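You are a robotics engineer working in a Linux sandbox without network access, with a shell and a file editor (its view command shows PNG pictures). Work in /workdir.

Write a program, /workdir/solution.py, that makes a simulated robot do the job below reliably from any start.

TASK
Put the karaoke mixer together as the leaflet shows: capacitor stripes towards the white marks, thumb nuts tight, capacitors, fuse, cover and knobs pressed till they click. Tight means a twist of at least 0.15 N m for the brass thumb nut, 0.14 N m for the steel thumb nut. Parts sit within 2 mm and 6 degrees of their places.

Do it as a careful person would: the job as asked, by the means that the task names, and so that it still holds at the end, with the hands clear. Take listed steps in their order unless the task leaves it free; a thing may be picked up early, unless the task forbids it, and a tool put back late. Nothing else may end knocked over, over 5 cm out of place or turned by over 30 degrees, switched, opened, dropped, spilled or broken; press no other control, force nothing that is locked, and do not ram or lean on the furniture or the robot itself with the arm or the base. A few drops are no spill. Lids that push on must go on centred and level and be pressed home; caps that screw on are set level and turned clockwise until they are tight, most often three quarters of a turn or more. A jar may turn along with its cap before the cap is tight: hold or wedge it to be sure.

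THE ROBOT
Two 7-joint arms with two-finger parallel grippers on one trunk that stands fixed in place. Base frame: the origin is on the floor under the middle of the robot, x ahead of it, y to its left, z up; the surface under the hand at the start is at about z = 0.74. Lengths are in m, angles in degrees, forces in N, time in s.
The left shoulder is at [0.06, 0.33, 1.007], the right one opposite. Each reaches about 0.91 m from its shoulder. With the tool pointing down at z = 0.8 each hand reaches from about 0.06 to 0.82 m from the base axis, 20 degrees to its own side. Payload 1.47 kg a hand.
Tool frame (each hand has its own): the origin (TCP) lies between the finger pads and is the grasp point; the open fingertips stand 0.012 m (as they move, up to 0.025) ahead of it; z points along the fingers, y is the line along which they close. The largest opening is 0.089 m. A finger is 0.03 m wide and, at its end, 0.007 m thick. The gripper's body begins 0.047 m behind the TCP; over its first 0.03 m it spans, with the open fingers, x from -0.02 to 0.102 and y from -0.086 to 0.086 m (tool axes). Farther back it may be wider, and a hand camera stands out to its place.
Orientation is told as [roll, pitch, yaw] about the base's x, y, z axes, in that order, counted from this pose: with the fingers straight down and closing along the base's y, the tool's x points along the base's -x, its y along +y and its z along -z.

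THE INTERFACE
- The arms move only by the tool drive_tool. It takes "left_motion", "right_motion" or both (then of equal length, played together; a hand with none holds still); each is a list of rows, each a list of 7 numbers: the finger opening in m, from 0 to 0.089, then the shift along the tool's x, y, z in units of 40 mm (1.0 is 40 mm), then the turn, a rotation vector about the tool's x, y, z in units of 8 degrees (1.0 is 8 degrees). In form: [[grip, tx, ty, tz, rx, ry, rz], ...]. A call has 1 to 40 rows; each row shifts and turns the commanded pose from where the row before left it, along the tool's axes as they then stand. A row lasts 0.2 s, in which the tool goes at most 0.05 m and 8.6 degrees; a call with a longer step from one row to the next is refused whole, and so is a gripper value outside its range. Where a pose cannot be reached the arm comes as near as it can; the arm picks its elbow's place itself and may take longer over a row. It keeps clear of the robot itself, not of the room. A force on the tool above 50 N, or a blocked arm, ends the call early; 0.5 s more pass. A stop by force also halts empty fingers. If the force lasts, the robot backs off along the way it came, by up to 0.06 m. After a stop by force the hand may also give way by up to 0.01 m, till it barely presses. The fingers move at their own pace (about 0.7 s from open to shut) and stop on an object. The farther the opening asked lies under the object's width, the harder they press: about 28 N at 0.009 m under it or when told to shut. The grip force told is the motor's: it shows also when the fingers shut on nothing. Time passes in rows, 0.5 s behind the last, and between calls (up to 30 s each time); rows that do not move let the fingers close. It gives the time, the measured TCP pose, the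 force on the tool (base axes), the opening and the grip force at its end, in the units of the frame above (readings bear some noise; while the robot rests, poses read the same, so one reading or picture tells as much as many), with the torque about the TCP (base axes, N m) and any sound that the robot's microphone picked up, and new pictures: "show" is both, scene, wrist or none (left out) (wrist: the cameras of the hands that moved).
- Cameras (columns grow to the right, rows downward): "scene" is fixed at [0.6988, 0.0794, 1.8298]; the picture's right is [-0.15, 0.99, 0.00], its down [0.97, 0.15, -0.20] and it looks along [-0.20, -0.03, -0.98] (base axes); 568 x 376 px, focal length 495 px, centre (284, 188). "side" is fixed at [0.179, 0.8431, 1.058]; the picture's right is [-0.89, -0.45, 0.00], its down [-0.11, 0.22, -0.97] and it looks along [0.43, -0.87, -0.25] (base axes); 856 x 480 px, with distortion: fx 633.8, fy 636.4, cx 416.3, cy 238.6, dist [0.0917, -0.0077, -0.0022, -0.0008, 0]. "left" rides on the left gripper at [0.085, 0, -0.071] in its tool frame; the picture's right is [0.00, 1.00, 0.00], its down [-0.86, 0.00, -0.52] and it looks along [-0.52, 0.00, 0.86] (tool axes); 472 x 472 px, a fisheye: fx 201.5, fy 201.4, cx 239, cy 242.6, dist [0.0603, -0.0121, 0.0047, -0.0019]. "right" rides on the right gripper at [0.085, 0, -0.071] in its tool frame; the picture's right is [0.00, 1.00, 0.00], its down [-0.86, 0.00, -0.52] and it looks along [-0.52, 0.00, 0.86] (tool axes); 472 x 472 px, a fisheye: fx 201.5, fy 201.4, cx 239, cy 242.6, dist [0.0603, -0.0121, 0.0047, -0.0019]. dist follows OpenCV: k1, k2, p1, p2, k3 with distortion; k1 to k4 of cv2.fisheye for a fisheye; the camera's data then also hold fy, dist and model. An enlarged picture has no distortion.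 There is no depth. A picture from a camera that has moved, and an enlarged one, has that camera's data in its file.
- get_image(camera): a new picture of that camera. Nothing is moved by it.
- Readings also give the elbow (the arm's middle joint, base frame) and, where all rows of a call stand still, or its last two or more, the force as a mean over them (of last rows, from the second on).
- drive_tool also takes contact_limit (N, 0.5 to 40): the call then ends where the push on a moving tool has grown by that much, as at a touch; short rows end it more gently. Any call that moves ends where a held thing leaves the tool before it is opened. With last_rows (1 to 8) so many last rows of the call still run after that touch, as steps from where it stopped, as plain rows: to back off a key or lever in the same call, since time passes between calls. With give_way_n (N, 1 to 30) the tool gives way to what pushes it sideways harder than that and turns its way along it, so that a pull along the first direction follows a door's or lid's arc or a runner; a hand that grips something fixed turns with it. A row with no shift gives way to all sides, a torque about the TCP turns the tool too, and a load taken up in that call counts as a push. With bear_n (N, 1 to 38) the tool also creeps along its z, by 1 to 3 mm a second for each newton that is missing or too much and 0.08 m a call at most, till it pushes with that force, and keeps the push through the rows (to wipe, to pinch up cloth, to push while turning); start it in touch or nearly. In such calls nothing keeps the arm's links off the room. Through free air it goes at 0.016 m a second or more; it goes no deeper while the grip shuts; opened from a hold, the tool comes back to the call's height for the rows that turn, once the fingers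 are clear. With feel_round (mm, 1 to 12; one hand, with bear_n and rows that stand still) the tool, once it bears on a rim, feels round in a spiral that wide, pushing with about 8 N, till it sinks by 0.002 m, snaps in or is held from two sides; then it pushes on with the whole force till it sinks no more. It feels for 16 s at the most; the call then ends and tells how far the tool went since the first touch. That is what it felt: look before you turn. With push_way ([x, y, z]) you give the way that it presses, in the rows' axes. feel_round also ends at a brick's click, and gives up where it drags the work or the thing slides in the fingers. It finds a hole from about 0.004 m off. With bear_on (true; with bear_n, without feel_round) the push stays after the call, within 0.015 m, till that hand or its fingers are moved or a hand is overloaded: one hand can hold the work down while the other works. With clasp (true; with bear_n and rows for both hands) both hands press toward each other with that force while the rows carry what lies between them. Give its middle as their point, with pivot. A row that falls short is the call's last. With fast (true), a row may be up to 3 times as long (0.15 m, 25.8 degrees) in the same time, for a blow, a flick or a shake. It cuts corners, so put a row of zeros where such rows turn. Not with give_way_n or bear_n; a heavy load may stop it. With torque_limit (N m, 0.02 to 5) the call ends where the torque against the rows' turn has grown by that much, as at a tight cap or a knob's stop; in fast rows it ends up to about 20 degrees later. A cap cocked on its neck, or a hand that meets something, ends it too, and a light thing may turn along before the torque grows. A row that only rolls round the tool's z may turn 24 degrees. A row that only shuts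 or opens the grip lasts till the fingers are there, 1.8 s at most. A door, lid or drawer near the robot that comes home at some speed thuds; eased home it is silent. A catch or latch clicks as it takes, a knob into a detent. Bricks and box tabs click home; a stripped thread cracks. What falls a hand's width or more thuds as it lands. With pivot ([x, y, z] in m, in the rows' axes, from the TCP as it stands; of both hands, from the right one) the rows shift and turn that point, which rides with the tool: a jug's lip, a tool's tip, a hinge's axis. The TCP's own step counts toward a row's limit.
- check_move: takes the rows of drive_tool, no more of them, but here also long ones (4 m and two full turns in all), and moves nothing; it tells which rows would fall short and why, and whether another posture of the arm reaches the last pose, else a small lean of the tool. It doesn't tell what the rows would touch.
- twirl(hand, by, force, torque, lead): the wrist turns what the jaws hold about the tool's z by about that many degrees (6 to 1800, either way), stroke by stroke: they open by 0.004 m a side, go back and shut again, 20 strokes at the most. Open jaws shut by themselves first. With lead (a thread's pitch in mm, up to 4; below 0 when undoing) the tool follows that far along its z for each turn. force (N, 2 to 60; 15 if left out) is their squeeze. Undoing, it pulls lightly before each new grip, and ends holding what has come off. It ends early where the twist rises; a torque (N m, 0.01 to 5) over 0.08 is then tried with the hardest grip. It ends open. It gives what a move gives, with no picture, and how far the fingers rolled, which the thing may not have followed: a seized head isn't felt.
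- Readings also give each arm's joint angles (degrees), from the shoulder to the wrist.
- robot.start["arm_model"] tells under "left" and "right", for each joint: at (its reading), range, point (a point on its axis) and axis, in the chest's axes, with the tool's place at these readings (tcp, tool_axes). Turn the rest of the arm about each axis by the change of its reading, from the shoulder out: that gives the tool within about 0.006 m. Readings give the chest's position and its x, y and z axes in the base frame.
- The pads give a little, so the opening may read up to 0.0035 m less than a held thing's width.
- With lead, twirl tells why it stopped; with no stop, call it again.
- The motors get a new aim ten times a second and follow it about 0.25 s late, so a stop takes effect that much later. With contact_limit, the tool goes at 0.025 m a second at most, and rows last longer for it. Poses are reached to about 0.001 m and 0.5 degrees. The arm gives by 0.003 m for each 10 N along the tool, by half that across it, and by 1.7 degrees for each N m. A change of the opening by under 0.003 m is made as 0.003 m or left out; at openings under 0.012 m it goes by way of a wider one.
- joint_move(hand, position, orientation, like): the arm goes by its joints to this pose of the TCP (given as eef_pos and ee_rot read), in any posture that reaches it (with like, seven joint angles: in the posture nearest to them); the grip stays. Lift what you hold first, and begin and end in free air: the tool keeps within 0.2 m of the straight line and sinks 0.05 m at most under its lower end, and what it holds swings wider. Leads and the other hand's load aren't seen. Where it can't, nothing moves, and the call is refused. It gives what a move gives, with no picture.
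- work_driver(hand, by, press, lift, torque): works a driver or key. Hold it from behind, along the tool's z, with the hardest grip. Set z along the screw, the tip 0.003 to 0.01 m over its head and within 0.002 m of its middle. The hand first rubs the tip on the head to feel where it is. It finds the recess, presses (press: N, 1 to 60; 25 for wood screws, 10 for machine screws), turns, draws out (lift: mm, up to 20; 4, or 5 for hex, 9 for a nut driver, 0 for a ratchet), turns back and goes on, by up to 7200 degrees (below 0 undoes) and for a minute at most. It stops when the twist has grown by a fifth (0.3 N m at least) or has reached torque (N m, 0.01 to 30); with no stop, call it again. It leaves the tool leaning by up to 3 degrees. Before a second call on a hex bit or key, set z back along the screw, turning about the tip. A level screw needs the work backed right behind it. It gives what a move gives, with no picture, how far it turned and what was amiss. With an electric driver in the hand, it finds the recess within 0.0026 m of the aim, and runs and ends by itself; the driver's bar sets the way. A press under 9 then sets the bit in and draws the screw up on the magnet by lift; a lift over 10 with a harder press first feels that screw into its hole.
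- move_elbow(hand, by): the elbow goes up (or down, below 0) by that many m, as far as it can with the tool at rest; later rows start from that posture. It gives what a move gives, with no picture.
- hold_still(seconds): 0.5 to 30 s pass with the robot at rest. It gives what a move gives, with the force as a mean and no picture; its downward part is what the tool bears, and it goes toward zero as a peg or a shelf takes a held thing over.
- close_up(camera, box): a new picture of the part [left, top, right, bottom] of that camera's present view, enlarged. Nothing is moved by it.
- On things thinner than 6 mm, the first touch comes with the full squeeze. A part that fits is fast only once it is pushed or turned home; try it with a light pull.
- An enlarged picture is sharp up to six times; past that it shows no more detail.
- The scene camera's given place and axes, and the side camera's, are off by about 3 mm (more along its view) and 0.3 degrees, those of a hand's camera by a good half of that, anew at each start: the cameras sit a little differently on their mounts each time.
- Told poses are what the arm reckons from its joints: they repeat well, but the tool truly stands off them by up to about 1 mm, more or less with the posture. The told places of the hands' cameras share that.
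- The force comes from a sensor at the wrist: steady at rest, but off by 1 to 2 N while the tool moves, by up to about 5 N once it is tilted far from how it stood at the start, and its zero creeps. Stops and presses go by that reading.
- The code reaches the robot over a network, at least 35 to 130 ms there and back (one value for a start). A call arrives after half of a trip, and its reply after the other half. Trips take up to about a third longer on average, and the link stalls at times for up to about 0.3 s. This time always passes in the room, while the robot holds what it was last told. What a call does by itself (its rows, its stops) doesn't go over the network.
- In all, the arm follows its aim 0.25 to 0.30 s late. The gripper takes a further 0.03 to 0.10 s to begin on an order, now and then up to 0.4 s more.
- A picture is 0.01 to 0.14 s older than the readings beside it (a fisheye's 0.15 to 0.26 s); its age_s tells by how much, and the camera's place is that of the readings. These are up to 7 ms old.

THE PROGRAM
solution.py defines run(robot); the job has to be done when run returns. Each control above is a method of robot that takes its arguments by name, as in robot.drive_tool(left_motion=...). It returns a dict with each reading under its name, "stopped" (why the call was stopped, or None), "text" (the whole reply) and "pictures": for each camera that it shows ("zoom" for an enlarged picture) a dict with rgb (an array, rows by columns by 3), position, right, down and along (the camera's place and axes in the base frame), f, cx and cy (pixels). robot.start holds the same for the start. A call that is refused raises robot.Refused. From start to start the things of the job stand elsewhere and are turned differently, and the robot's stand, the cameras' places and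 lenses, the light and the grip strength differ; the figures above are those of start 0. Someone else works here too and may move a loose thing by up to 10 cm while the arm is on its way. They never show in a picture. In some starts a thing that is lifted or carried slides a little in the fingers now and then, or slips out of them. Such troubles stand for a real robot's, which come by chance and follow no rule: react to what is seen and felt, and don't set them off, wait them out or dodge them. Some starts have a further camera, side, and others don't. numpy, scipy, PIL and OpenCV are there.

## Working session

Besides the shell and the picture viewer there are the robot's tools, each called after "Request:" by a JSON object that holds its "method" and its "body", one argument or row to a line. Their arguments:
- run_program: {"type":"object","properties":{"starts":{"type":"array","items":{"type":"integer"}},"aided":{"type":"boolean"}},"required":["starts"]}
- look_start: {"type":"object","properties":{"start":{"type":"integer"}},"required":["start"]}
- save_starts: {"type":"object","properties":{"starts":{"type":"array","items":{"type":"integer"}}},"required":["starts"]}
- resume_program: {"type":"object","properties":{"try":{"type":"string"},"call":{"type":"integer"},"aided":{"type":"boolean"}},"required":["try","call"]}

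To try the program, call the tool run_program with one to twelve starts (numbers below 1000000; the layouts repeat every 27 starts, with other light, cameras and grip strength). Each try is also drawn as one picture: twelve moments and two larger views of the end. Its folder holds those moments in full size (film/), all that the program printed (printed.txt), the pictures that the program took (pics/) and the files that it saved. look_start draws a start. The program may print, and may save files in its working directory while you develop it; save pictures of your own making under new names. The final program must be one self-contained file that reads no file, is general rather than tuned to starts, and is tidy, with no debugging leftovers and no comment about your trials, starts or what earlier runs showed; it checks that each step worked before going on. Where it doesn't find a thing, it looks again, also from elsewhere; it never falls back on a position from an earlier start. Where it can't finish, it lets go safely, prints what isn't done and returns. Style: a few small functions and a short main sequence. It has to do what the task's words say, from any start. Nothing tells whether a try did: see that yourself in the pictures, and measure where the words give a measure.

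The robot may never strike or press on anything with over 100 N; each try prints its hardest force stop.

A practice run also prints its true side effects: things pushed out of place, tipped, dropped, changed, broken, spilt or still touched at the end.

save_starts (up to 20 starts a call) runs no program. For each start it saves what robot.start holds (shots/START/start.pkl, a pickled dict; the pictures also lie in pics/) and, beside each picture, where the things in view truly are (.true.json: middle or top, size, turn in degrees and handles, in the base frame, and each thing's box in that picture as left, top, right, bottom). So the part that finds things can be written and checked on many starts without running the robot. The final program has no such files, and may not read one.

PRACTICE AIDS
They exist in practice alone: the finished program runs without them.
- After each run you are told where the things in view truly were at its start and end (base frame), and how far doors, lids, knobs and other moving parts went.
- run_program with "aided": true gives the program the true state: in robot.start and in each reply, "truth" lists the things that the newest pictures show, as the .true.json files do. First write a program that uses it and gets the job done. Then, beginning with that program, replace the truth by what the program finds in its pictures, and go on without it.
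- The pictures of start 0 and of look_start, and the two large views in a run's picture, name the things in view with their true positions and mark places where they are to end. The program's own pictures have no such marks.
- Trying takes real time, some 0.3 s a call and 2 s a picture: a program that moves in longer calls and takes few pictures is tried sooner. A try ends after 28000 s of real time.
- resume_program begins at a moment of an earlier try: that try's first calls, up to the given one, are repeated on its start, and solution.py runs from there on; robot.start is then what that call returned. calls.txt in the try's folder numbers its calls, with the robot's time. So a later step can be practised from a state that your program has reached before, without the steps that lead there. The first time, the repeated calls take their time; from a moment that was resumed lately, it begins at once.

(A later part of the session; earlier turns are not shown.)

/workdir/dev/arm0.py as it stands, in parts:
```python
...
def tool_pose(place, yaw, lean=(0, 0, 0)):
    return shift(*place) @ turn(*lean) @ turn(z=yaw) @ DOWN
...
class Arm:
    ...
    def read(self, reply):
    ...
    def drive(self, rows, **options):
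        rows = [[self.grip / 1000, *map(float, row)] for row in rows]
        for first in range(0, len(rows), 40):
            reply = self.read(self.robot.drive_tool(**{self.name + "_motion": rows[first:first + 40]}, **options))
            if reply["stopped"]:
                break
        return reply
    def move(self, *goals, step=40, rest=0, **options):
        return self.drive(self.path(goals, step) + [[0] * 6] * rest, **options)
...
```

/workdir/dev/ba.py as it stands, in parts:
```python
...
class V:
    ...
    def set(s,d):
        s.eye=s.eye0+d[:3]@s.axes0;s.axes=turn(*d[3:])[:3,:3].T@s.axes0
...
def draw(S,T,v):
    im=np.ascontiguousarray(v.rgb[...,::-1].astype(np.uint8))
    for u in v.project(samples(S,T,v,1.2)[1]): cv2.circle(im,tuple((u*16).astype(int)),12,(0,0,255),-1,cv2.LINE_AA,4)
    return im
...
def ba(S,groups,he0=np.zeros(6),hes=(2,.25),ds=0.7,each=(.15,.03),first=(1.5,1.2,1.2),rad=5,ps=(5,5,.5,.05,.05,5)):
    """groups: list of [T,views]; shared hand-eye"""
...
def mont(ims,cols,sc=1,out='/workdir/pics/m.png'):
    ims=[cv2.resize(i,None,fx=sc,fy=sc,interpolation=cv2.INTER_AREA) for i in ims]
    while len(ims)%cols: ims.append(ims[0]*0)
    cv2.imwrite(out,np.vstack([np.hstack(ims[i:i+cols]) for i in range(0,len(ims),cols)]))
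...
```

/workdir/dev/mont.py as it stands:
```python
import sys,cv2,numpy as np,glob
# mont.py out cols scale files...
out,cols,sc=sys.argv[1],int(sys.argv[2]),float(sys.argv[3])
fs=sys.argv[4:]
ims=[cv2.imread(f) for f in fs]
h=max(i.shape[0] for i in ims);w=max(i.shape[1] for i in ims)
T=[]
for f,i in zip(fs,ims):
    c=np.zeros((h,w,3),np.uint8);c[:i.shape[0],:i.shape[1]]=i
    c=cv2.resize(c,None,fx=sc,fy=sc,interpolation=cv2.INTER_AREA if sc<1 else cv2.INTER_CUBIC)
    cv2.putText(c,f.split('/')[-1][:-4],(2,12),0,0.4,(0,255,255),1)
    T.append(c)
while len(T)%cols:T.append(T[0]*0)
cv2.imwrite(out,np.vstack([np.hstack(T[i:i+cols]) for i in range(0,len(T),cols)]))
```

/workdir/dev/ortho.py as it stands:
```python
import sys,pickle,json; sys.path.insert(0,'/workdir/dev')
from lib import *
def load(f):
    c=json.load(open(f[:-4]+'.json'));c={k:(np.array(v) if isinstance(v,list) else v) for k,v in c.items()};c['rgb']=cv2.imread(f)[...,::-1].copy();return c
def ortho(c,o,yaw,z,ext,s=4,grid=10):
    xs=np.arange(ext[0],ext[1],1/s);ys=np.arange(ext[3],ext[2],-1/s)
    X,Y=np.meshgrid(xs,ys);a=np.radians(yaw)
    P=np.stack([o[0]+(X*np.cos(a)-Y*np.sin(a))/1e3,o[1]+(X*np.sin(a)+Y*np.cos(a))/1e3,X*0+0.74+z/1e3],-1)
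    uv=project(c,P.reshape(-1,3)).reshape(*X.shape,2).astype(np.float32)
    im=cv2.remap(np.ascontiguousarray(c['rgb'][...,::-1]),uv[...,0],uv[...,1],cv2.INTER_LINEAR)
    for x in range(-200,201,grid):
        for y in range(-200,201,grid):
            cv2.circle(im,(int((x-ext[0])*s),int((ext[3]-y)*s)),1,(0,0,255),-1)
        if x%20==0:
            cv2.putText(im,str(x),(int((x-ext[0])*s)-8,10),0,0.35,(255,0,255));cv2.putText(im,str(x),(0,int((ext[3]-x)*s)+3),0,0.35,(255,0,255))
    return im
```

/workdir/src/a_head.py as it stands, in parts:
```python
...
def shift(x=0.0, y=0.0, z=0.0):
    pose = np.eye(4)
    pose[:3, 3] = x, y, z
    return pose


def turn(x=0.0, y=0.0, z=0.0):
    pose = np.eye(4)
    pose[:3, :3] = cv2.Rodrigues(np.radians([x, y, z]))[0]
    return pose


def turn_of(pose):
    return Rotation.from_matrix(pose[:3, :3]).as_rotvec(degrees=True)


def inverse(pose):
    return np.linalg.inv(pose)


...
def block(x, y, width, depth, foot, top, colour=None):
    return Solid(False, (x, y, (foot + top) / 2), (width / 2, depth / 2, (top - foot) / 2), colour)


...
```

```bash
cd /workdir; cat runs/010_start0/log.txt | sed 's/: the force on the tool changed.*//' | cut -c1-230
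```

```text
left calib [-0.84  3.54 -1.76] [0.09 0.01 0.15] 0.6
right calib [-0.27  1.73  0.2 ] [ 0.06 -0.1   0.03] 0.6
transformer at [461.37 196.04 740.03] 0.71
   settle 4 [0.53 0.16 0.45] [-0.19  0.12 -0.2 ]
   closed t 13.6 [461.  196.2 768.5] w 47.6 F [ 0.  -0.5  0.1] M [0.05, 0.05, 0.02] 25.6 
   held [0.1  0.45 0.06] [-0.01 -0.13 -0.  ] 0.65 H [-0.53  0.15 28.42]
   chassis [537.69   2.76 740.76] [-0.03 -0.03  0.  ] -88.84 0.91
   settle 4 [ 0.6   0.27 -0.15] [ 0.07 -0.01  0.34]
   down [ 0.   -0.13  3.15] t 25.8 [568.7  84.1 778.3] w 47.6 F [ 0.7 -0.5 -2. ] M [0.1, -0.03, 0.0] 25.7 stopped in row 2 (left hand)
   bear [ 0.   -0.23  2.95] t 28.0 [568.7  84.  778.1] w 47.6 F [-1.1  0.7  4.5] M [0.28, -0.05, 0.05] 25.8 
   placed [ 0.01 -0.48  1.41] [ 3.64  0.71 -0.03] 0.91
real 44.81863474845886
capacitor at [ 481.96 -380.83  739.97] 0.93
   settle 1 [-0.26  0.13 -0.69] [-0.19  0.06  0.2 ]
   closed t 45.3 [ 481.7 -380.8  778.7] w 17.9 F [ 0.1 -0.2  0.2] M [0.04, 0.02, 0.0] 25.6 
   held [-0.93  0.11  0.02] [ 0.01 -0.04  0.  ] 0.91 H [ 1.   -0.74 38.71]
   chassis [537.26   1.64 741.11] [ 0.15 -0.11 -0.  ] -88.52 0.89
   settle 4 [ 0.27 -0.82  0.75] [-0.13 -0.05  0.02]
   down [ 0.57 -0.12  6.05] t 57.4 [571.3  28.1 795.6] w 17.9 F [-0.6 -0.4  1.2] M [0.01, 0.0, -0.01] 25.9 stopped in row 1 (right hand)
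   bear [ 0.87 -0.82 -3.95] t 59.6 [571.6  27.4 785.6] w 17.9 F [-9.7 -8.2 22.9] M [-0.2, 0.36, 0.03] 25.0 heard: snap
   placed [0.09 0.34 0.08] [0.12 0.11 0.01] 0.95
real 89.30727481842041
heat sink at [ 458.41 -219.68  739.96] 0.83
   settle 3 [-0.21  0.08  0.18] [0.14 0.04 0.25]
   closed t 75.9 [ 458.3 -219.6  778.9] w 34.0 F [ 0.3  0.  -0.3] M [-0.01, 0.03, 0.0] 25.7 
   held [-0.67  0.59  0.54] [-0.01  0.56 -3.22] 0.52 H [ 0.81 -0.56 38.39]
   chassis [535.97   1.68 741.28] [0.14 0.12 0.  ] -88.67 0.92
   settle 4 [ 0.11 -0.34 -0.91] [ 0.01  0.06 -0.4 ]
   down [0.31 0.56 5.79] t 87.2 [571.5 -79.7 794.8] w 34.0 F [1.1 0.4 0.5] M [-0.03, -0.04, -0.02] 26.2 stopped in row 1 (right hand)
   bear [0.81 0.66 5.09] t 89.4 [572.  -79.6 794.1] w 34.0 F [-1.6  0.   7.6] M [0.07, -0.05, -0.16] 25.8 
   placed [-0.22  0.02  1.01] [ 0.14 -0.39 -0.22] 0.97
real 132.78649187088013
tone board at [582.94 315.18 739.95] 0.94
   settle 0 [ 0.16 -0.24  0.41] [ 0.09 -0.2   0.13]
   closed t 105.3 [591.2 314.7 768.8] w 16.1 F [ 0.2 -0.1  0.3] M [0.03, -0.04, 0.01] 24.4 
   held [ 0.12  0.76 -0.39] [-0.07  0.01 -0.01] 0.91 H [-9.13 -0.34 29.2 ]
   chassis [537.32   3.92 740.84] [-0.1   0.15 -0.  ] -88.83 0.95
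   settle 1 [ 0.03 -0.    0.05] [ 0.13  0.22 -0.31]
   down [ 0.43 -0.1  -0.35] t 113.9 [504.6  -5.9 784.8] w 16.1 F [0.1 0.  3.3] M [0.32, 0.05, 0.04] 24.2 
   bear [ 0.53 -0.3  -0.35] t 116.1 [504.7  -6.1 784.8] w 16.1 F [-1.9  1.7  6.8] M [0.06, 0.08, -0.04] 24.5 
   placed [0.3  0.09 0.22] [ 0.22 -0.23  0.1 ] 0.96
real 179.02459168434143
radio module at [427.63 -37.59 740.01] 1.0
   settle 4 [-0.13  0.09 -0.25] [-0.22  0.23 -0.19]
   closed t 133.9 [427.7 -37.4 771.6] w 23.9 F [-0.3  0.  -0.2] M [0.0, -0.05, 0.0] 25.0 
   held [-0.4   0.94 -0.02] [-0.16 -0.02 -0.36] 0.82 H [-0.98  0.23 31.62]
   chassis [537.32   4.3  740.93] [-0.06  0.26 -0.  ] -88.33 0.9
   settle 1 [-0.09  0.25 -0.03] [ 0.34 -0.01 -0.24]
   down [ 0.21 -0.75 -0.03] t 144.5 [503.1  63.4 789.6] w 23.9 F [0.1 0.1 0. ] M [0.04, -0.02, -0.01] 25.6 stopped in row 1 (right hand)
   bear [ 0.71 -0.05 -0.23] t 146.7 [503.6  64.1 789.4] w 23.9 F [-2.2 -1.5  8. ] M [-0.13, 0.04, -0.05] 25.2 
   placed [0.95 0.33 1.04] [ 0.71 -0.8   0.38] 0.82
real 231.3238968849182
face plate at [660.27 121.36 739.94] 1.0
   settle 4 [ 0.33 -0.16  0.44] [ 0.   -0.   -0.47]
   closed t 167.8 [660.2 121.3 771.5] w 58.0 F [-0.2 -0.7  0.7] M [0.22, 0.0, 0.05] 26.2 
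   held [ 0.32 -0.22 -0.33] [-0.09  0.    0.01] 0.98 H [ 0.17 -0.39 31.89]
   chassis [537.45   3.94 741.09] [0.04 0.2  0.  ] -88.71 0.93
   settle 1 [0.21 0.1  0.1 ] [ 0.01  0.2  -0.01]
   down [-0.29 -0.   -0.6 ] t 174.6 [503.8   3.3 778.5] w 58.0 F [ 0.  -0.4  1.1] M [-0.12, 0.06, 0.0] 25.0 
   bear [ 0.51 -0.7  -0.6 ] t 176.7 [504.6   2.6 778.5] w 58.0 F [0.  0.  6.6] M [0.06, 0.25, -0.09] 25.4 
   placed [ 0.71 -0.13  0.24] [-0.3  -0.05 -0.02] 1.0
real 283.82646918296814
steel nut at [603.21 249.65 740.02] 0.86
   settle 4 [-0.11  0.85  0.08] [ 0.12  0.19 -0.1 ]
   closed t 191.8 [603.  250.5 767.1] w 19.6 F [ 0.3 -0.4  0.4] M [0.06, 0.05, 0.01] 22.7 
   held [0.77 1.19 0.01] [0.01 0.04 0.  ] 0.87 H [-0.96 -0.11 27.07]
   chassis [537.67   2.41 741.27] [0.19 0.48 0.  ] -88.65 0.91
   settle 1 [ 0.1   0.22 -0.25] [ 0.28  0.47 -0.35]
   down [0.4  0.42 3.45] t 198.6 [502.1 102.6 805.4] w 19.6 F [-0.1 -0.5  1.2] M [0.08, 0.01, 0.01] 23.0 stopped in row 1 (left hand)
   bear [0.4  0.42 3.45] t 200.7 [502.1 102.6 805.4] w 19.6 F [-1.6  0.5  5.1] M [0.08, 0.08, 0.0] 22.9 
   twirl [-0.9  -0.38  2.15] t 269.0 [500.8 101.8 804.1] w 30.4 F [ 0.2 -0.8  0.2] M [0.11, 0.05, 0.0] 0.1 fingers rolled: 1080.0|strokes: 7
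   twirl [-0.5  -0.48  1.15] t 337.4 [501.2 101.7 803.1] w 29.7 F [ 0.4 -0.6  0.5] M [0.08, 0.09, 0.01] 0.1 fingers rolled: 1080.0|strokes: 7
   twirl [-0.3  -0.78  1.15] t 349.1 [501.4 101.4 803.1] w 28.8 F [ 0.4 -0.7  0.2] M [0.09, 0.09, 0.01] 0.0 fingers rolled: 21.0|strokes: 2|stopped: the twist at the wrist rose to the torque asked for
   placed [-0.92 -2.18  2.33] [ 2.26  0.01 -0.03] 0.86
real 614.3944487571716
black knob at [ 587.12 -153.78  740.04] 0.94
   settle 4 [ 0.58 -0.72 -0.02] [ 0.41  0.11 -0.3 ]
   closed t 366.2 [ 587.7 -154.6  768.5] w 16.8 F [-0.6 -0.3 -0.2] M [0.05, -0.09, -0.01] 27.6 
   held [-0.22 -0.56  0.03] [-0.  0.  0.] 0.91 H [ 0.69 -0.33 28.43]
   chassis [536.91   1.67 741.6 ] [0.37 0.53 0.  ] -88.3 0.92
   settle 0 [ 0.23 -0.01  0.45] [-0.09  0.05  0.2 ]
   down [-0.27  0.59  0.45] t 372.0 [504.2  20.8 804.9] w 16.8 F [-0.1 -0.6  0.6] M [0.06, -0.02, -0.01] 27.6 stopped in row 1 (right hand)
   bear [ 0.63  0.59 -4.75] t 374.2 [505.1  20.8 799.7] w 16.3 F [-5.7 -7.7 22.4] M [-0.11, 0.07, -0.01] 27.9 heard: snap
   placed [-0.52 -0.69  0.92] [-0.11  0.5  -0.03] 0.96
real 667.0297877788544
cover at [ 666.8  -161.53  739.95] 0.27
   settle 4 [0.4  0.13 0.03] [ 0.1  -0.   -0.05]
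   closed t 388.0 [ 667.2 -161.   792.7] w 58.4 F [-0.9  0.3  0.7] M [0.07, -0.06, 0.04] 27.8 
   held [0.48 0.8  0.28] [0.06 0.   0.15] 0.42 H [ 0.52  0.11 52.46]
   chassis [535.65   1.3  740.62] [-0.01 -0.37  0.  ] -88.24 0.71
   settle 4 [-0.49 -1.12 -2.5 ] [-0.15  0.29  0.14]
   down [-0.59 -1.22 11.4 ] t 397.4 [567.9   0.9 810.7] w 58.0 F [-0.8 -0.6 -0.1] M [0.01, -0.04, 0.0] 26.5 stopped in row 1 (right hand)
   bear [3.21 3.18 4.1 ] t 399.5 [571.7   5.3 803.4] w 58.0 F [-2.8 -1.5 23.4] M [-0.03, -0.08, 0.22] 27.3 
   placed [-0.35 -1.    0.63] [ 0.38 -0.44  0.21] 0.31
real 725.9642689228058
```

```bash
cd /workdir; cat runs/010_start27/log.txt | sed 's/: the force on the tool changed.*//' | grep -v 'settle\|real' | cut -c1-170 | head -34; ls runs/010_start0/pics/*zoom.png | wc -l;  python3 dev/mont.py pics/m.png 5 0.7 $(ls runs/010_start0/pics/*zoom*.png | sed -n '16p;21p;31,32p;41p;45,49p') $(ls runs/010_start27/pics/*zoom*.png | sed -n '20,24p')
```

```text
left calib [ 0.63  0.81 -0.5 ] [ 0.16 -0.06  0.1 ] 0.56
right calib [2.41 1.17 2.23] [ 0.11  0.06 -0.03] 0.57
transformer at [462.61 196.76 740.04] 0.63
   closed t 11.4 [462.2 196.5 768.6] w 47.7 F [-0.6 -0.4  0.4] M [0.01, -0.05, -0.02] 25.6 
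   held [0.49 0.07 0.  ] [-0.03 -0.04 -0.  ] 0.59 H [-0.98  0.24 28.55]
   chassis [538.74   2.82 741.53] [0.57 0.66 0.  ] -88.91 0.75
   down [0.67 0.43 3.27] t 22.3 [570.   84.6 779.8] w 47.7 F [ 1.1  0.1 -1.8] M [0.1, -0.01, 0.0] 25.7 stopped in row 2 (left hand)
   bear [0.67 0.23 2.97] t 24.4 [570.   84.4 779.5] w 47.7 F [-1.6  2.4  6.5] M [0.32, 0.01, 0.1] 26.0 
   placed [ 0.14 -0.5   1.31] [ 3.76  0.93 -0.02] 0.87
capacitor at [ 481.92 -382.79  739.99] 0.91
   closed t 43.6 [ 481.6 -383.1  779.8] w 18.0 F [-0.1 -0.1  0.1] M [0.01, -0.01, 0.0] 25.0 
   held [ 1.48 -0.85  0.  ] [-0.1  -0.04  0.  ] 0.88 H [-1.51 -0.04 39.8 ]
   chassis [538.22   2.12 741.3 ] [-0.05 -0.12  0.  ] -88.61 0.94
   down [-0.02  0.18  8.05] t 55.6 [569.5  30.  798.8] w 18.0 F [ 1.1 -1.   0.7] M [0.1, 0.14, -0.01] 25.5 stopped in row 1 (right hand)
   bear [ 0.48 -0.12 -3.85] t 57.8 [570.   29.7 786.9] w 18.0 F [-9.3 -8.5 21.9] M [-0.28, 0.27, 0.01] 25.0 heard: snap
   placed [0.08 0.31 0.07] [ 0.36 -0.2   0.  ] 0.93
heat sink at [ 457.79 -221.56  740.05] 0.77
   closed t 75.0 [ 458.4 -221.8  778.6] w 34.1 F [-0.2 -0.2  0.4] M [-0.02, -0.01, 0.0] 25.3 
   held [ 0.83 -0.27  0.43] [0.15 0.14 0.09] 0.78 H [-1.07  0.78 38.13]
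   chassis [537.95   0.91 741.06] [-0.03  0.03 -0.  ] -88.64 0.94
   down [0.64 0.66 5.38] t 86.7 [572.5 -78.6 794.2] w 34.1 F [-0.4  1.4  1.8] M [-0.01, 0.02, 0.02] 26.0 stopped in row 1 (right hand)
   bear [-0.16  1.36  0.68] t 88.9 [571.7 -77.9 789.5] w 34.1 F [0.  3.5 1.3] M [0.11, 0.02, 0.02] 25.1 
   placed [0.24 0.02 1.27] [ 0.02 -0.21  0.02] 0.94
tone board at [582.68 314.41 740.19] 0.96
   closed t 108.4 [590.6 313.8 768.7] w 16.1 F [ 0.3 -0.7  1.8] M [0.06, -0.03, 0.0] 23.4 
   held [-0.58 -1.85  0.36] [-0.16  0.04 -0.37] 0.85 H [-6.05  0.51 28.16]
   chassis [536.87   1.44 742.85] [0.34 0.21 0.  ] -88.54 0.77
   down [ 0.82 -0.74 28.6 ] t 119.2 [505.2  -6.4 814.7] w 16.1 F [ 0.2 -0.5  1. ] M [-0.04, 0.01, 0.0] 23.5 stopped in row 1 (left hand)
   bear [ 0.72 -0.44 28.6 ] t 121.3 [505.1  -6.1 814.7] w 16.1 F [-1.3  0.3  8.2] M [0.13, 0.08, 0.08] 24.2 
   placed [-0.43 -0.43 -0.81] [ 0.27 -0.52  0.57] 0.3
radio module at [429.12 -37.86 740.03] 0.98
   closed t 139.6 [428.5 -37.4 772.1] w 23.9 F [ 0.2 -0.1  0.2] M [0.0, 0.02, -0.01] 25.3 
   held [-0.61 -0.97  0.1 ] [ 0.09  0.05 -0.07] 0.83 H [ 0.27  1.   31.96]
   chassis [536.02   2.62 741.31] [0.04 1.22 0.  ] -88.63 0.54
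49
```

View /workdir/pics/m.png

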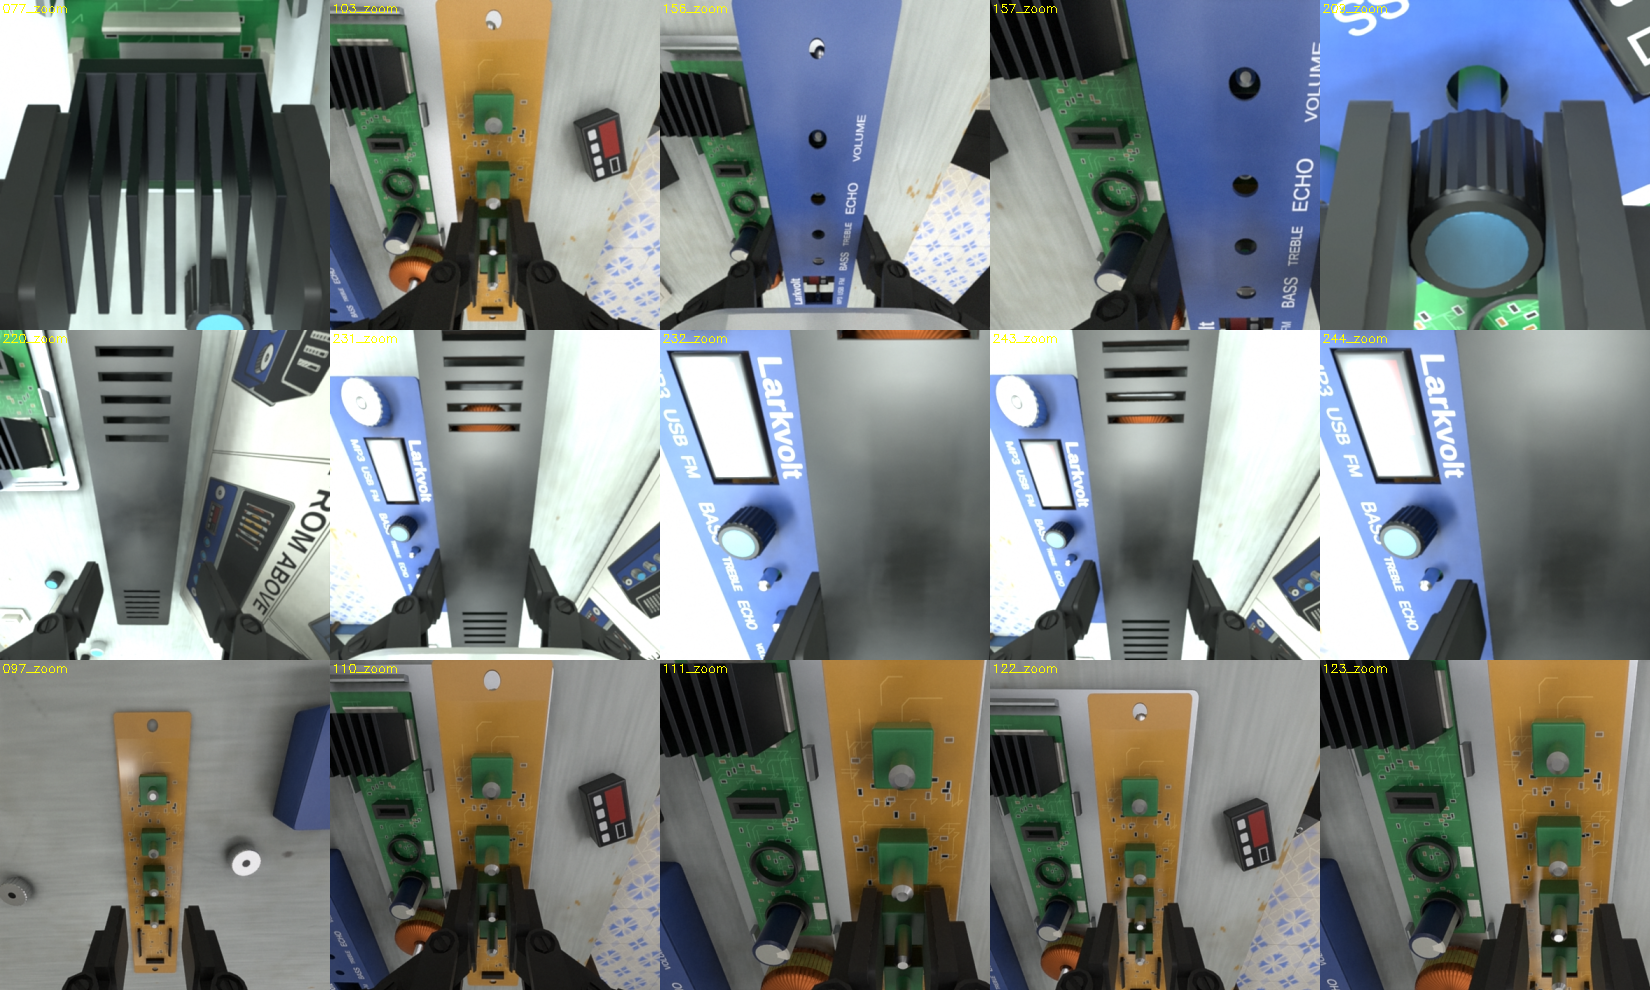

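```bash
cd /workdir; cat > solution.py <<'E'
exec(open('/workdir/dev/t1.py').read())
def run(robot):
    a=Arm(robot,'left');g=tool_pose([570,85,850],-20);t0=time.time()
    a.move(g,rest=0)
    def p(tag): print(tag,a.reply['time_s'],a.pose[:3,3]-g[:3,3],turn_of(a.pose@inverse(g)),a.reply['left_joint angles'])
    p('arr')
    for i in range(4): a.drive([[0]*6]);p('zero')
    a.read(robot.hold_still(seconds=3));p('hold')
    def step(d,**k):
        global g
        a.drive([[*(g[:3,:3].T@np.array(x)/40),0,0,0] for x in d],**k);g[:3,3]+=np.sum(d,0)
    globals()['g']=g
    for i in range(8): step([[.2,0,0]]);p('+x')
    for i in range(8): step([[-.2,0,0]]);p('-x')
    for i in range(6): step([[0,.2,0]]);p('+y')
    for i in range(6): step([[0,0,-2]]);p('dz')
    for i in range(5): step([[.2,0,4],[0,0,-4]]);p('hop+x')
    for i in range(5): step([[0,-.2,4],[0,0,-4]]);p('hop-y')
    print(time.time()-t0);t0=time.time()
    a.drive([[0,0,0,0,0,-3]]*12);p('roll');print(time.time()-t0);t0=time.time()
    a.drive([[0,0,0,0,0,3]]*12);p('roll');print(time.time()-t0);t0=time.time()
    a.read(robot.hold_still(seconds=10));p('hold');print(time.time()-t0)
E
cd dev; cat > ba5.py <<'E'
from ba import *
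D=pickle.load(open('/workdir/dev/D7.pkl','rb'));ims=[]
vs=lambda t:[V(d['cam']) for d in D if d['tag']==t]
he=np.array([-0.27,1.73,0.2,0.06,-0.1,0.03])
v=vs('cover')+[V(load('/workdir/runs/010_start0/pics/220_zoom.png'))]
S,T,_=ba([block(0,0,230,58,0,49,'black')]+[block(s*(60+8*i),0,3,34,49,49.1) for s in(-1,1) for i in range(6)],[[shift(667,-161.7,740)@turn(z=-89.4),v]],he,(.3,.15),ds=2,ps=(5,5,.05,.05,.05,2));ims+=[draw(S,T[0],v[i]) for i in (2,5)]
D=pickle.load(open('/workdir/dev/D8.pkl','rb'))
v=vs('chassis')
for i in (15,19):
    v[i].set(np.array([0.44,-2.58,1.55,-0.05,0.06,0.17]))
    S=[block(s*110.5,33,2.5,40,3,15) for s in(-1,1)]+[block(x,33+s*24.5,14,2.5,3,15) for s in(-1,1) for x in(-47,59)]
    ims+=[draw(S,shift(533.36,-122.42,740.19)@turn(z=-83.99),v[i])]
mont(ims,4,0.9)
E
python3 ba5.py | head -5
```

```text
view sd [0.33 0.55 0.14] he [ 1.33  1.25 -0.5  -0.    0.26 -0.49] pose [(array([ 668.23, -159.45,  739.99]), array([  0.04,   0.02, -88.88]))]
  block -0.3 0.4 231.9 58.7 -2.3 47.1
  block -60.7 -0.4 2.8 33.6 48.8? 48.9
  block -68.7 -0.5 2.8 33.6 48.9? 49.0
  block -76.7 -0.6 2.8 33.6 48.9? 49.0
```

Request:
{"method": "run_program", "body": {
  "starts": [27],
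  "aided": true
}}

```text
start 27: the program ran to its end; ended at 57 s after 47 calls; force stops 0; side effects: none; picture: runs/011_start27/film.png
truly, at the start (base frame, m): mixer chassis middle [0.537, 0.003, 0.764], turned -89.0 degrees; ring transformer middle [0.46, 0.196, 0.752], turned 7.0 degrees; clamp disc middle [0.732, 0.359, 0.743], turned 162.0 degrees; black heat sink middle [0.459, -0.221, 0.758], turned 151.0 degrees; brown tone board middle [0.584, 0.315, 0.754], turned -2.0 degrees; radio module middle [0.428, -0.036, 0.748], turned 115.0 degrees; blue face plate middle [0.66, 0.12, 0.753], turned -90.0 degrees; brass thumb nut middle [0.742, 0.273, 0.745], turned 149.0 degrees; blue capacitor middle [0.546, -0.268, 0.756], turned -174.0 degrees; blue capacitor middle [0.484, -0.382, 0.756], turned 118.0 degrees; red fuse middle [0.453, -0.164, 0.743], turned 178.0 degrees; steel thumb nut middle [0.603, 0.251, 0.745], turned 81.0 degrees; steel thumb nut middle [0.582, 0.422, 0.745], turned -164.0 degrees; black knob middle [0.542, -0.44, 0.748], turned -32.0 degrees; black knob middle [0.587, -0.153, 0.748], turned -158.0 degrees; black knob middle [0.549, -0.223, 0.748], turned -90.0 degrees
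truly, at the end (base frame, m): mixer chassis middle [0.537, 0.003, 0.764], turned -89.0 degrees; ring transformer middle [0.46, 0.196, 0.752], turned 7.0 degrees; clamp disc middle [0.732, 0.359, 0.743], turned 162.0 degrees; black heat sink middle [0.459, -0.221, 0.758], turned 151.0 degrees; brown tone board middle [0.584, 0.315, 0.754], turned -2.0 degrees; radio module middle [0.428, -0.036, 0.748], turned 115.0 degrees; blue face plate middle [0.66, 0.12, 0.753], turned -90.0 degrees; brass thumb nut middle [0.742, 0.273, 0.745], turned 149.0 degrees; blue capacitor middle [0.546, -0.268, 0.756], turned -174.0 degrees; blue capacitor middle [0.484, -0.382, 0.756], turned 118.0 degrees; red fuse middle [0.453, -0.164, 0.743], turned 178.0 degrees; steel thumb nut middle [0.603, 0.251, 0.745], turned 81.0 degrees; steel thumb nut middle [0.582, 0.422, 0.745], turned -164.0 degrees; black knob middle [0.542, -0.44, 0.748], turned -32.0 degrees; black knob middle [0.587, -0.153, 0.748], turned -158.0 degrees; black knob middle [0.549, -0.223, 0.748], turned -90.0 degrees
```

```bash
cd /workdir; cat runs/011_start27/log.txt | tr -s ' ' | sed 's/, /,/g'
```

```text
arr 2.0 [ 0.1 0.4 -0.9] [0.2 0.25 0.3 ] [28.4,25.7,-3.2,102.7,1.7,51.9,-175.2]
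zero 2.8 [ 0.1 0.3 -0.4] [0.07 0.19 0.3 ] [28.4,25.6,-3.2,102.8,1.7,51.8,-175.2]
zero 3.6 [ 0.1 0.3 -0.4] [0.07 0.19 0.3 ] [28.4,25.6,-3.2,102.8,1.7,51.8,-175.2]
zero 4.4 [ 0.1 0.3 -0.4] [0.07 0.19 0.3 ] [28.4,25.6,-3.2,102.8,1.7,51.8,-175.2]
zero 5.2 [ 0.1 0.3 -0.4] [0.07 0.19 0.3 ] [28.4,25.6,-3.2,102.8,1.7,51.8,-175.2]
hold 8.7 [ 0.1 0.3 -0.4] [0.07 0.19 0.3 ] [28.4,25.6,-3.2,102.8,1.7,51.8,-175.2]
+x 9.5 [-0.1 0.3 -0.4] [0.07 0.19 0.3 ] [28.4,25.6,-3.2,102.8,1.7,51.8,-175.2]
+x 10.3 [-0.3 0.3 -0.4] [0.07 0.19 0.3 ] [28.4,25.6,-3.2,102.8,1.7,51.8,-175.2]
+x 11.1 [-0.5 0.3 -0.4] [0.07 0.19 0.3 ] [28.4,25.6,-3.2,102.8,1.7,51.8,-175.2]
+x 11.9 [ 0.2 0.4 -0.3] [0.07 0.19 0.3 ] [28.4,25.8,-3.2,102.5,1.7,51.9,-175.2]
+x 12.7 [-0. 0.3 -0.3] [0.07 0.19 0.3 ] [28.4,25.8,-3.2,102.5,1.7,51.9,-175.2]
+x 13.4 [-0.2 0.3 -0.3] [0.07 0.19 0.3 ] [28.4,25.8,-3.2,102.5,1.7,51.9,-175.2]
+x 14.2 [-0.4 0.3 -0.3] [0.07 0.19 0.3 ] [28.4,25.8,-3.2,102.5,1.7,51.9,-175.2]
+x 15.0 [ 0.6 0.5 -0.4] [0.07 0.19 0.3 ] [28.3,25.9,-3.2,102.3,1.7,52.0,-175.3]
-x 15.8 [ 0.8 0.4 -0.4] [0.07 0.19 0.3 ] [28.3,25.9,-3.2,102.3,1.7,52.0,-175.3]
-x 16.6 [ 0.1 0.3 -0.5] [0.07 0.19 0.3 ] [28.4,25.8,-3.1,102.5,1.7,51.9,-175.2]
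-x 17.4 [ 0.3 0.3 -0.5] [0.07 0.19 0.3 ] [28.3,25.8,-3.1,102.5,1.7,51.9,-175.2]
-x 18.2 [ 0.5 0.3 -0.5] [0.07 0.19 0.3 ] [28.3,25.8,-3.1,102.5,1.7,51.9,-175.2]
-x 19.0 [ 0.7 0.3 -0.5] [0.07 0.19 0.3 ] [28.3,25.8,-3.1,102.5,1.7,51.9,-175.2]
-x 19.8 [-0.3 0.3 -0.3] [0.07 0.19 0.3 ] [28.4,25.6,-3.1,102.8,1.7,51.8,-175.2]
-x 20.6 [-0.1 0.3 -0.3] [0.07 0.19 0.3 ] [28.4,25.6,-3.1,102.8,1.7,51.8,-175.2]
-x 21.4 [ 0.1 0.4 -0.3] [0.07 0.19 0.3 ] [28.4,25.6,-3.1,102.8,1.7,51.8,-175.2]
+y 22.1 [ 0.1 0.1 -0.3] [0.07 0.19 0.3 ] [28.4,25.6,-3.1,102.8,1.7,51.8,-175.2]
+y 22.9 [ 0.1 -0.1 -0.3] [0.07 0.19 0.3 ] [28.4,25.6,-3.1,102.8,1.7,51.8,-175.2]
+y 23.7 [ 0.1 -0.3 -0.3] [0.07 0.19 0.3 ] [28.4,25.6,-3.1,102.8,1.7,51.8,-175.2]
+y 24.5 [ 0.3 0.8 -0.2] [0.07 0.19 0.3 ] [28.3,25.6,-3.1,102.9,1.7,51.8,-175.3]
+y 25.3 [ 0.3 0.5 -0.2] [0.07 0.19 0.3 ] [28.3,25.6,-3.1,102.9,1.7,51.8,-175.3]
+y 26.1 [ 0.2 0.3 -0.2] [0.07 0.19 0.3 ] [28.3,25.6,-3.1,102.9,1.7,51.8,-175.3]
dz 26.9 [ 0.2 0.3 -0.1] [0.07 0.19 0.3 ] [28.3,25.7,-3.1,103.0,1.7,51.6,-175.3]
dz 27.7 [0.3 0.2 0.1] [0.07 0.19 0.3 ] [28.2,25.9,-3.1,103.0,1.7,51.3,-175.3]
dz 28.5 [ 0.2 0.4 -0.5] [0.07 0.19 0.3 ] [28.2,26.1,-3.0,103.2,1.7,51.0,-175.3]
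dz 29.2 [-0.4 0.4 -0.1] [0.07 0.19 0.4 ] [28.2,26.1,-3.0,103.4,1.7,50.7,-175.2]
dz 30.0 [-0.3 -0. -0.2] [0.07 0.19 0.3 ] [28.2,26.3,-3.0,103.5,1.7,50.4,-175.2]
dz 30.8 [-0.6 0.3 -0.7] [0.07 0.19 0.3 ] [28.2,26.5,-2.9,103.6,1.7,50.2,-175.2]
hop+x 31.8 [-0.6 0.2 -0.4] [ 0.03 0.09 -0.2 ] [28.0,26.4,-2.8,103.7,1.6,50.0,-175.7]
hop+x 32.8 [-0.6 0.5 -0.4] [ 0.03 0.09 -0.2 ] [27.9,26.5,-2.7,103.6,1.6,50.1,-175.7]
hop+x 33.8 [-0.4 0.2 0.4] [ 0.03 0.09 -0.2 ] [27.8,26.5,-2.6,103.5,1.5,50.2,-175.7]
hop+x 34.8 [-0.4 0.2 -0.2] [ 0.03 0.09 -0.2 ] [27.8,26.6,-2.5,103.5,1.5,50.1,-175.6]
hop+x 35.8 [0.1 0.3 0.4] [ 0.03 0.09 -0.2 ] [27.7,26.6,-2.5,103.3,1.4,50.2,-175.6]
hop-y 36.8 [-0.3 0.3 -0.4] [ 0.03 0.09 -0.2 ] [27.6,26.6,-2.4,103.4,1.4,50.1,-175.6]
hop-y 37.8 [0.2 0.6 0.2] [ 0.03 0.09 -0.2 ] [27.5,26.6,-2.3,103.3,1.3,50.2,-175.6]
hop-y 38.8 [0.1 0.8 0.1] [ 0.03 0.09 -0.2 ] [27.5,26.6,-2.2,103.3,1.3,50.2,-175.5]
hop-y 39.8 [ 0.1 0.6 -0.4] [ 0.03 0.09 -0.2 ] [27.4,26.8,-2.2,103.2,1.2,50.2,-175.5]
hop-y 40.8 [0.4 0.4 0.1] [ 0.03 0.09 -0.2 ] [27.4,26.7,-2.1,103.1,1.2,50.2,-175.4]
47.553431272506714
roll 43.8 [ 0.2 0.6 -0.4] [ 0.33 0.09 -71.7 ] [69.4,39.6,-52.9,101.4,36.5,58.0,90.7]
3.53877329826355
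roll 46.7 [0.2 1.1 0.1] [ 0.06 -0.13 -0.2 ] [27.0,26.6,-1.7,103.5,0.8,49.9,-175.2]
3.4447855949401855
hold 57.3 [-0.3 0.7 -0.1] [ 0.06 -0.13 0.1 ] [27.2,26.5,-1.8,103.5,0.9,49.9,-174.9]
10.132130861282349
```

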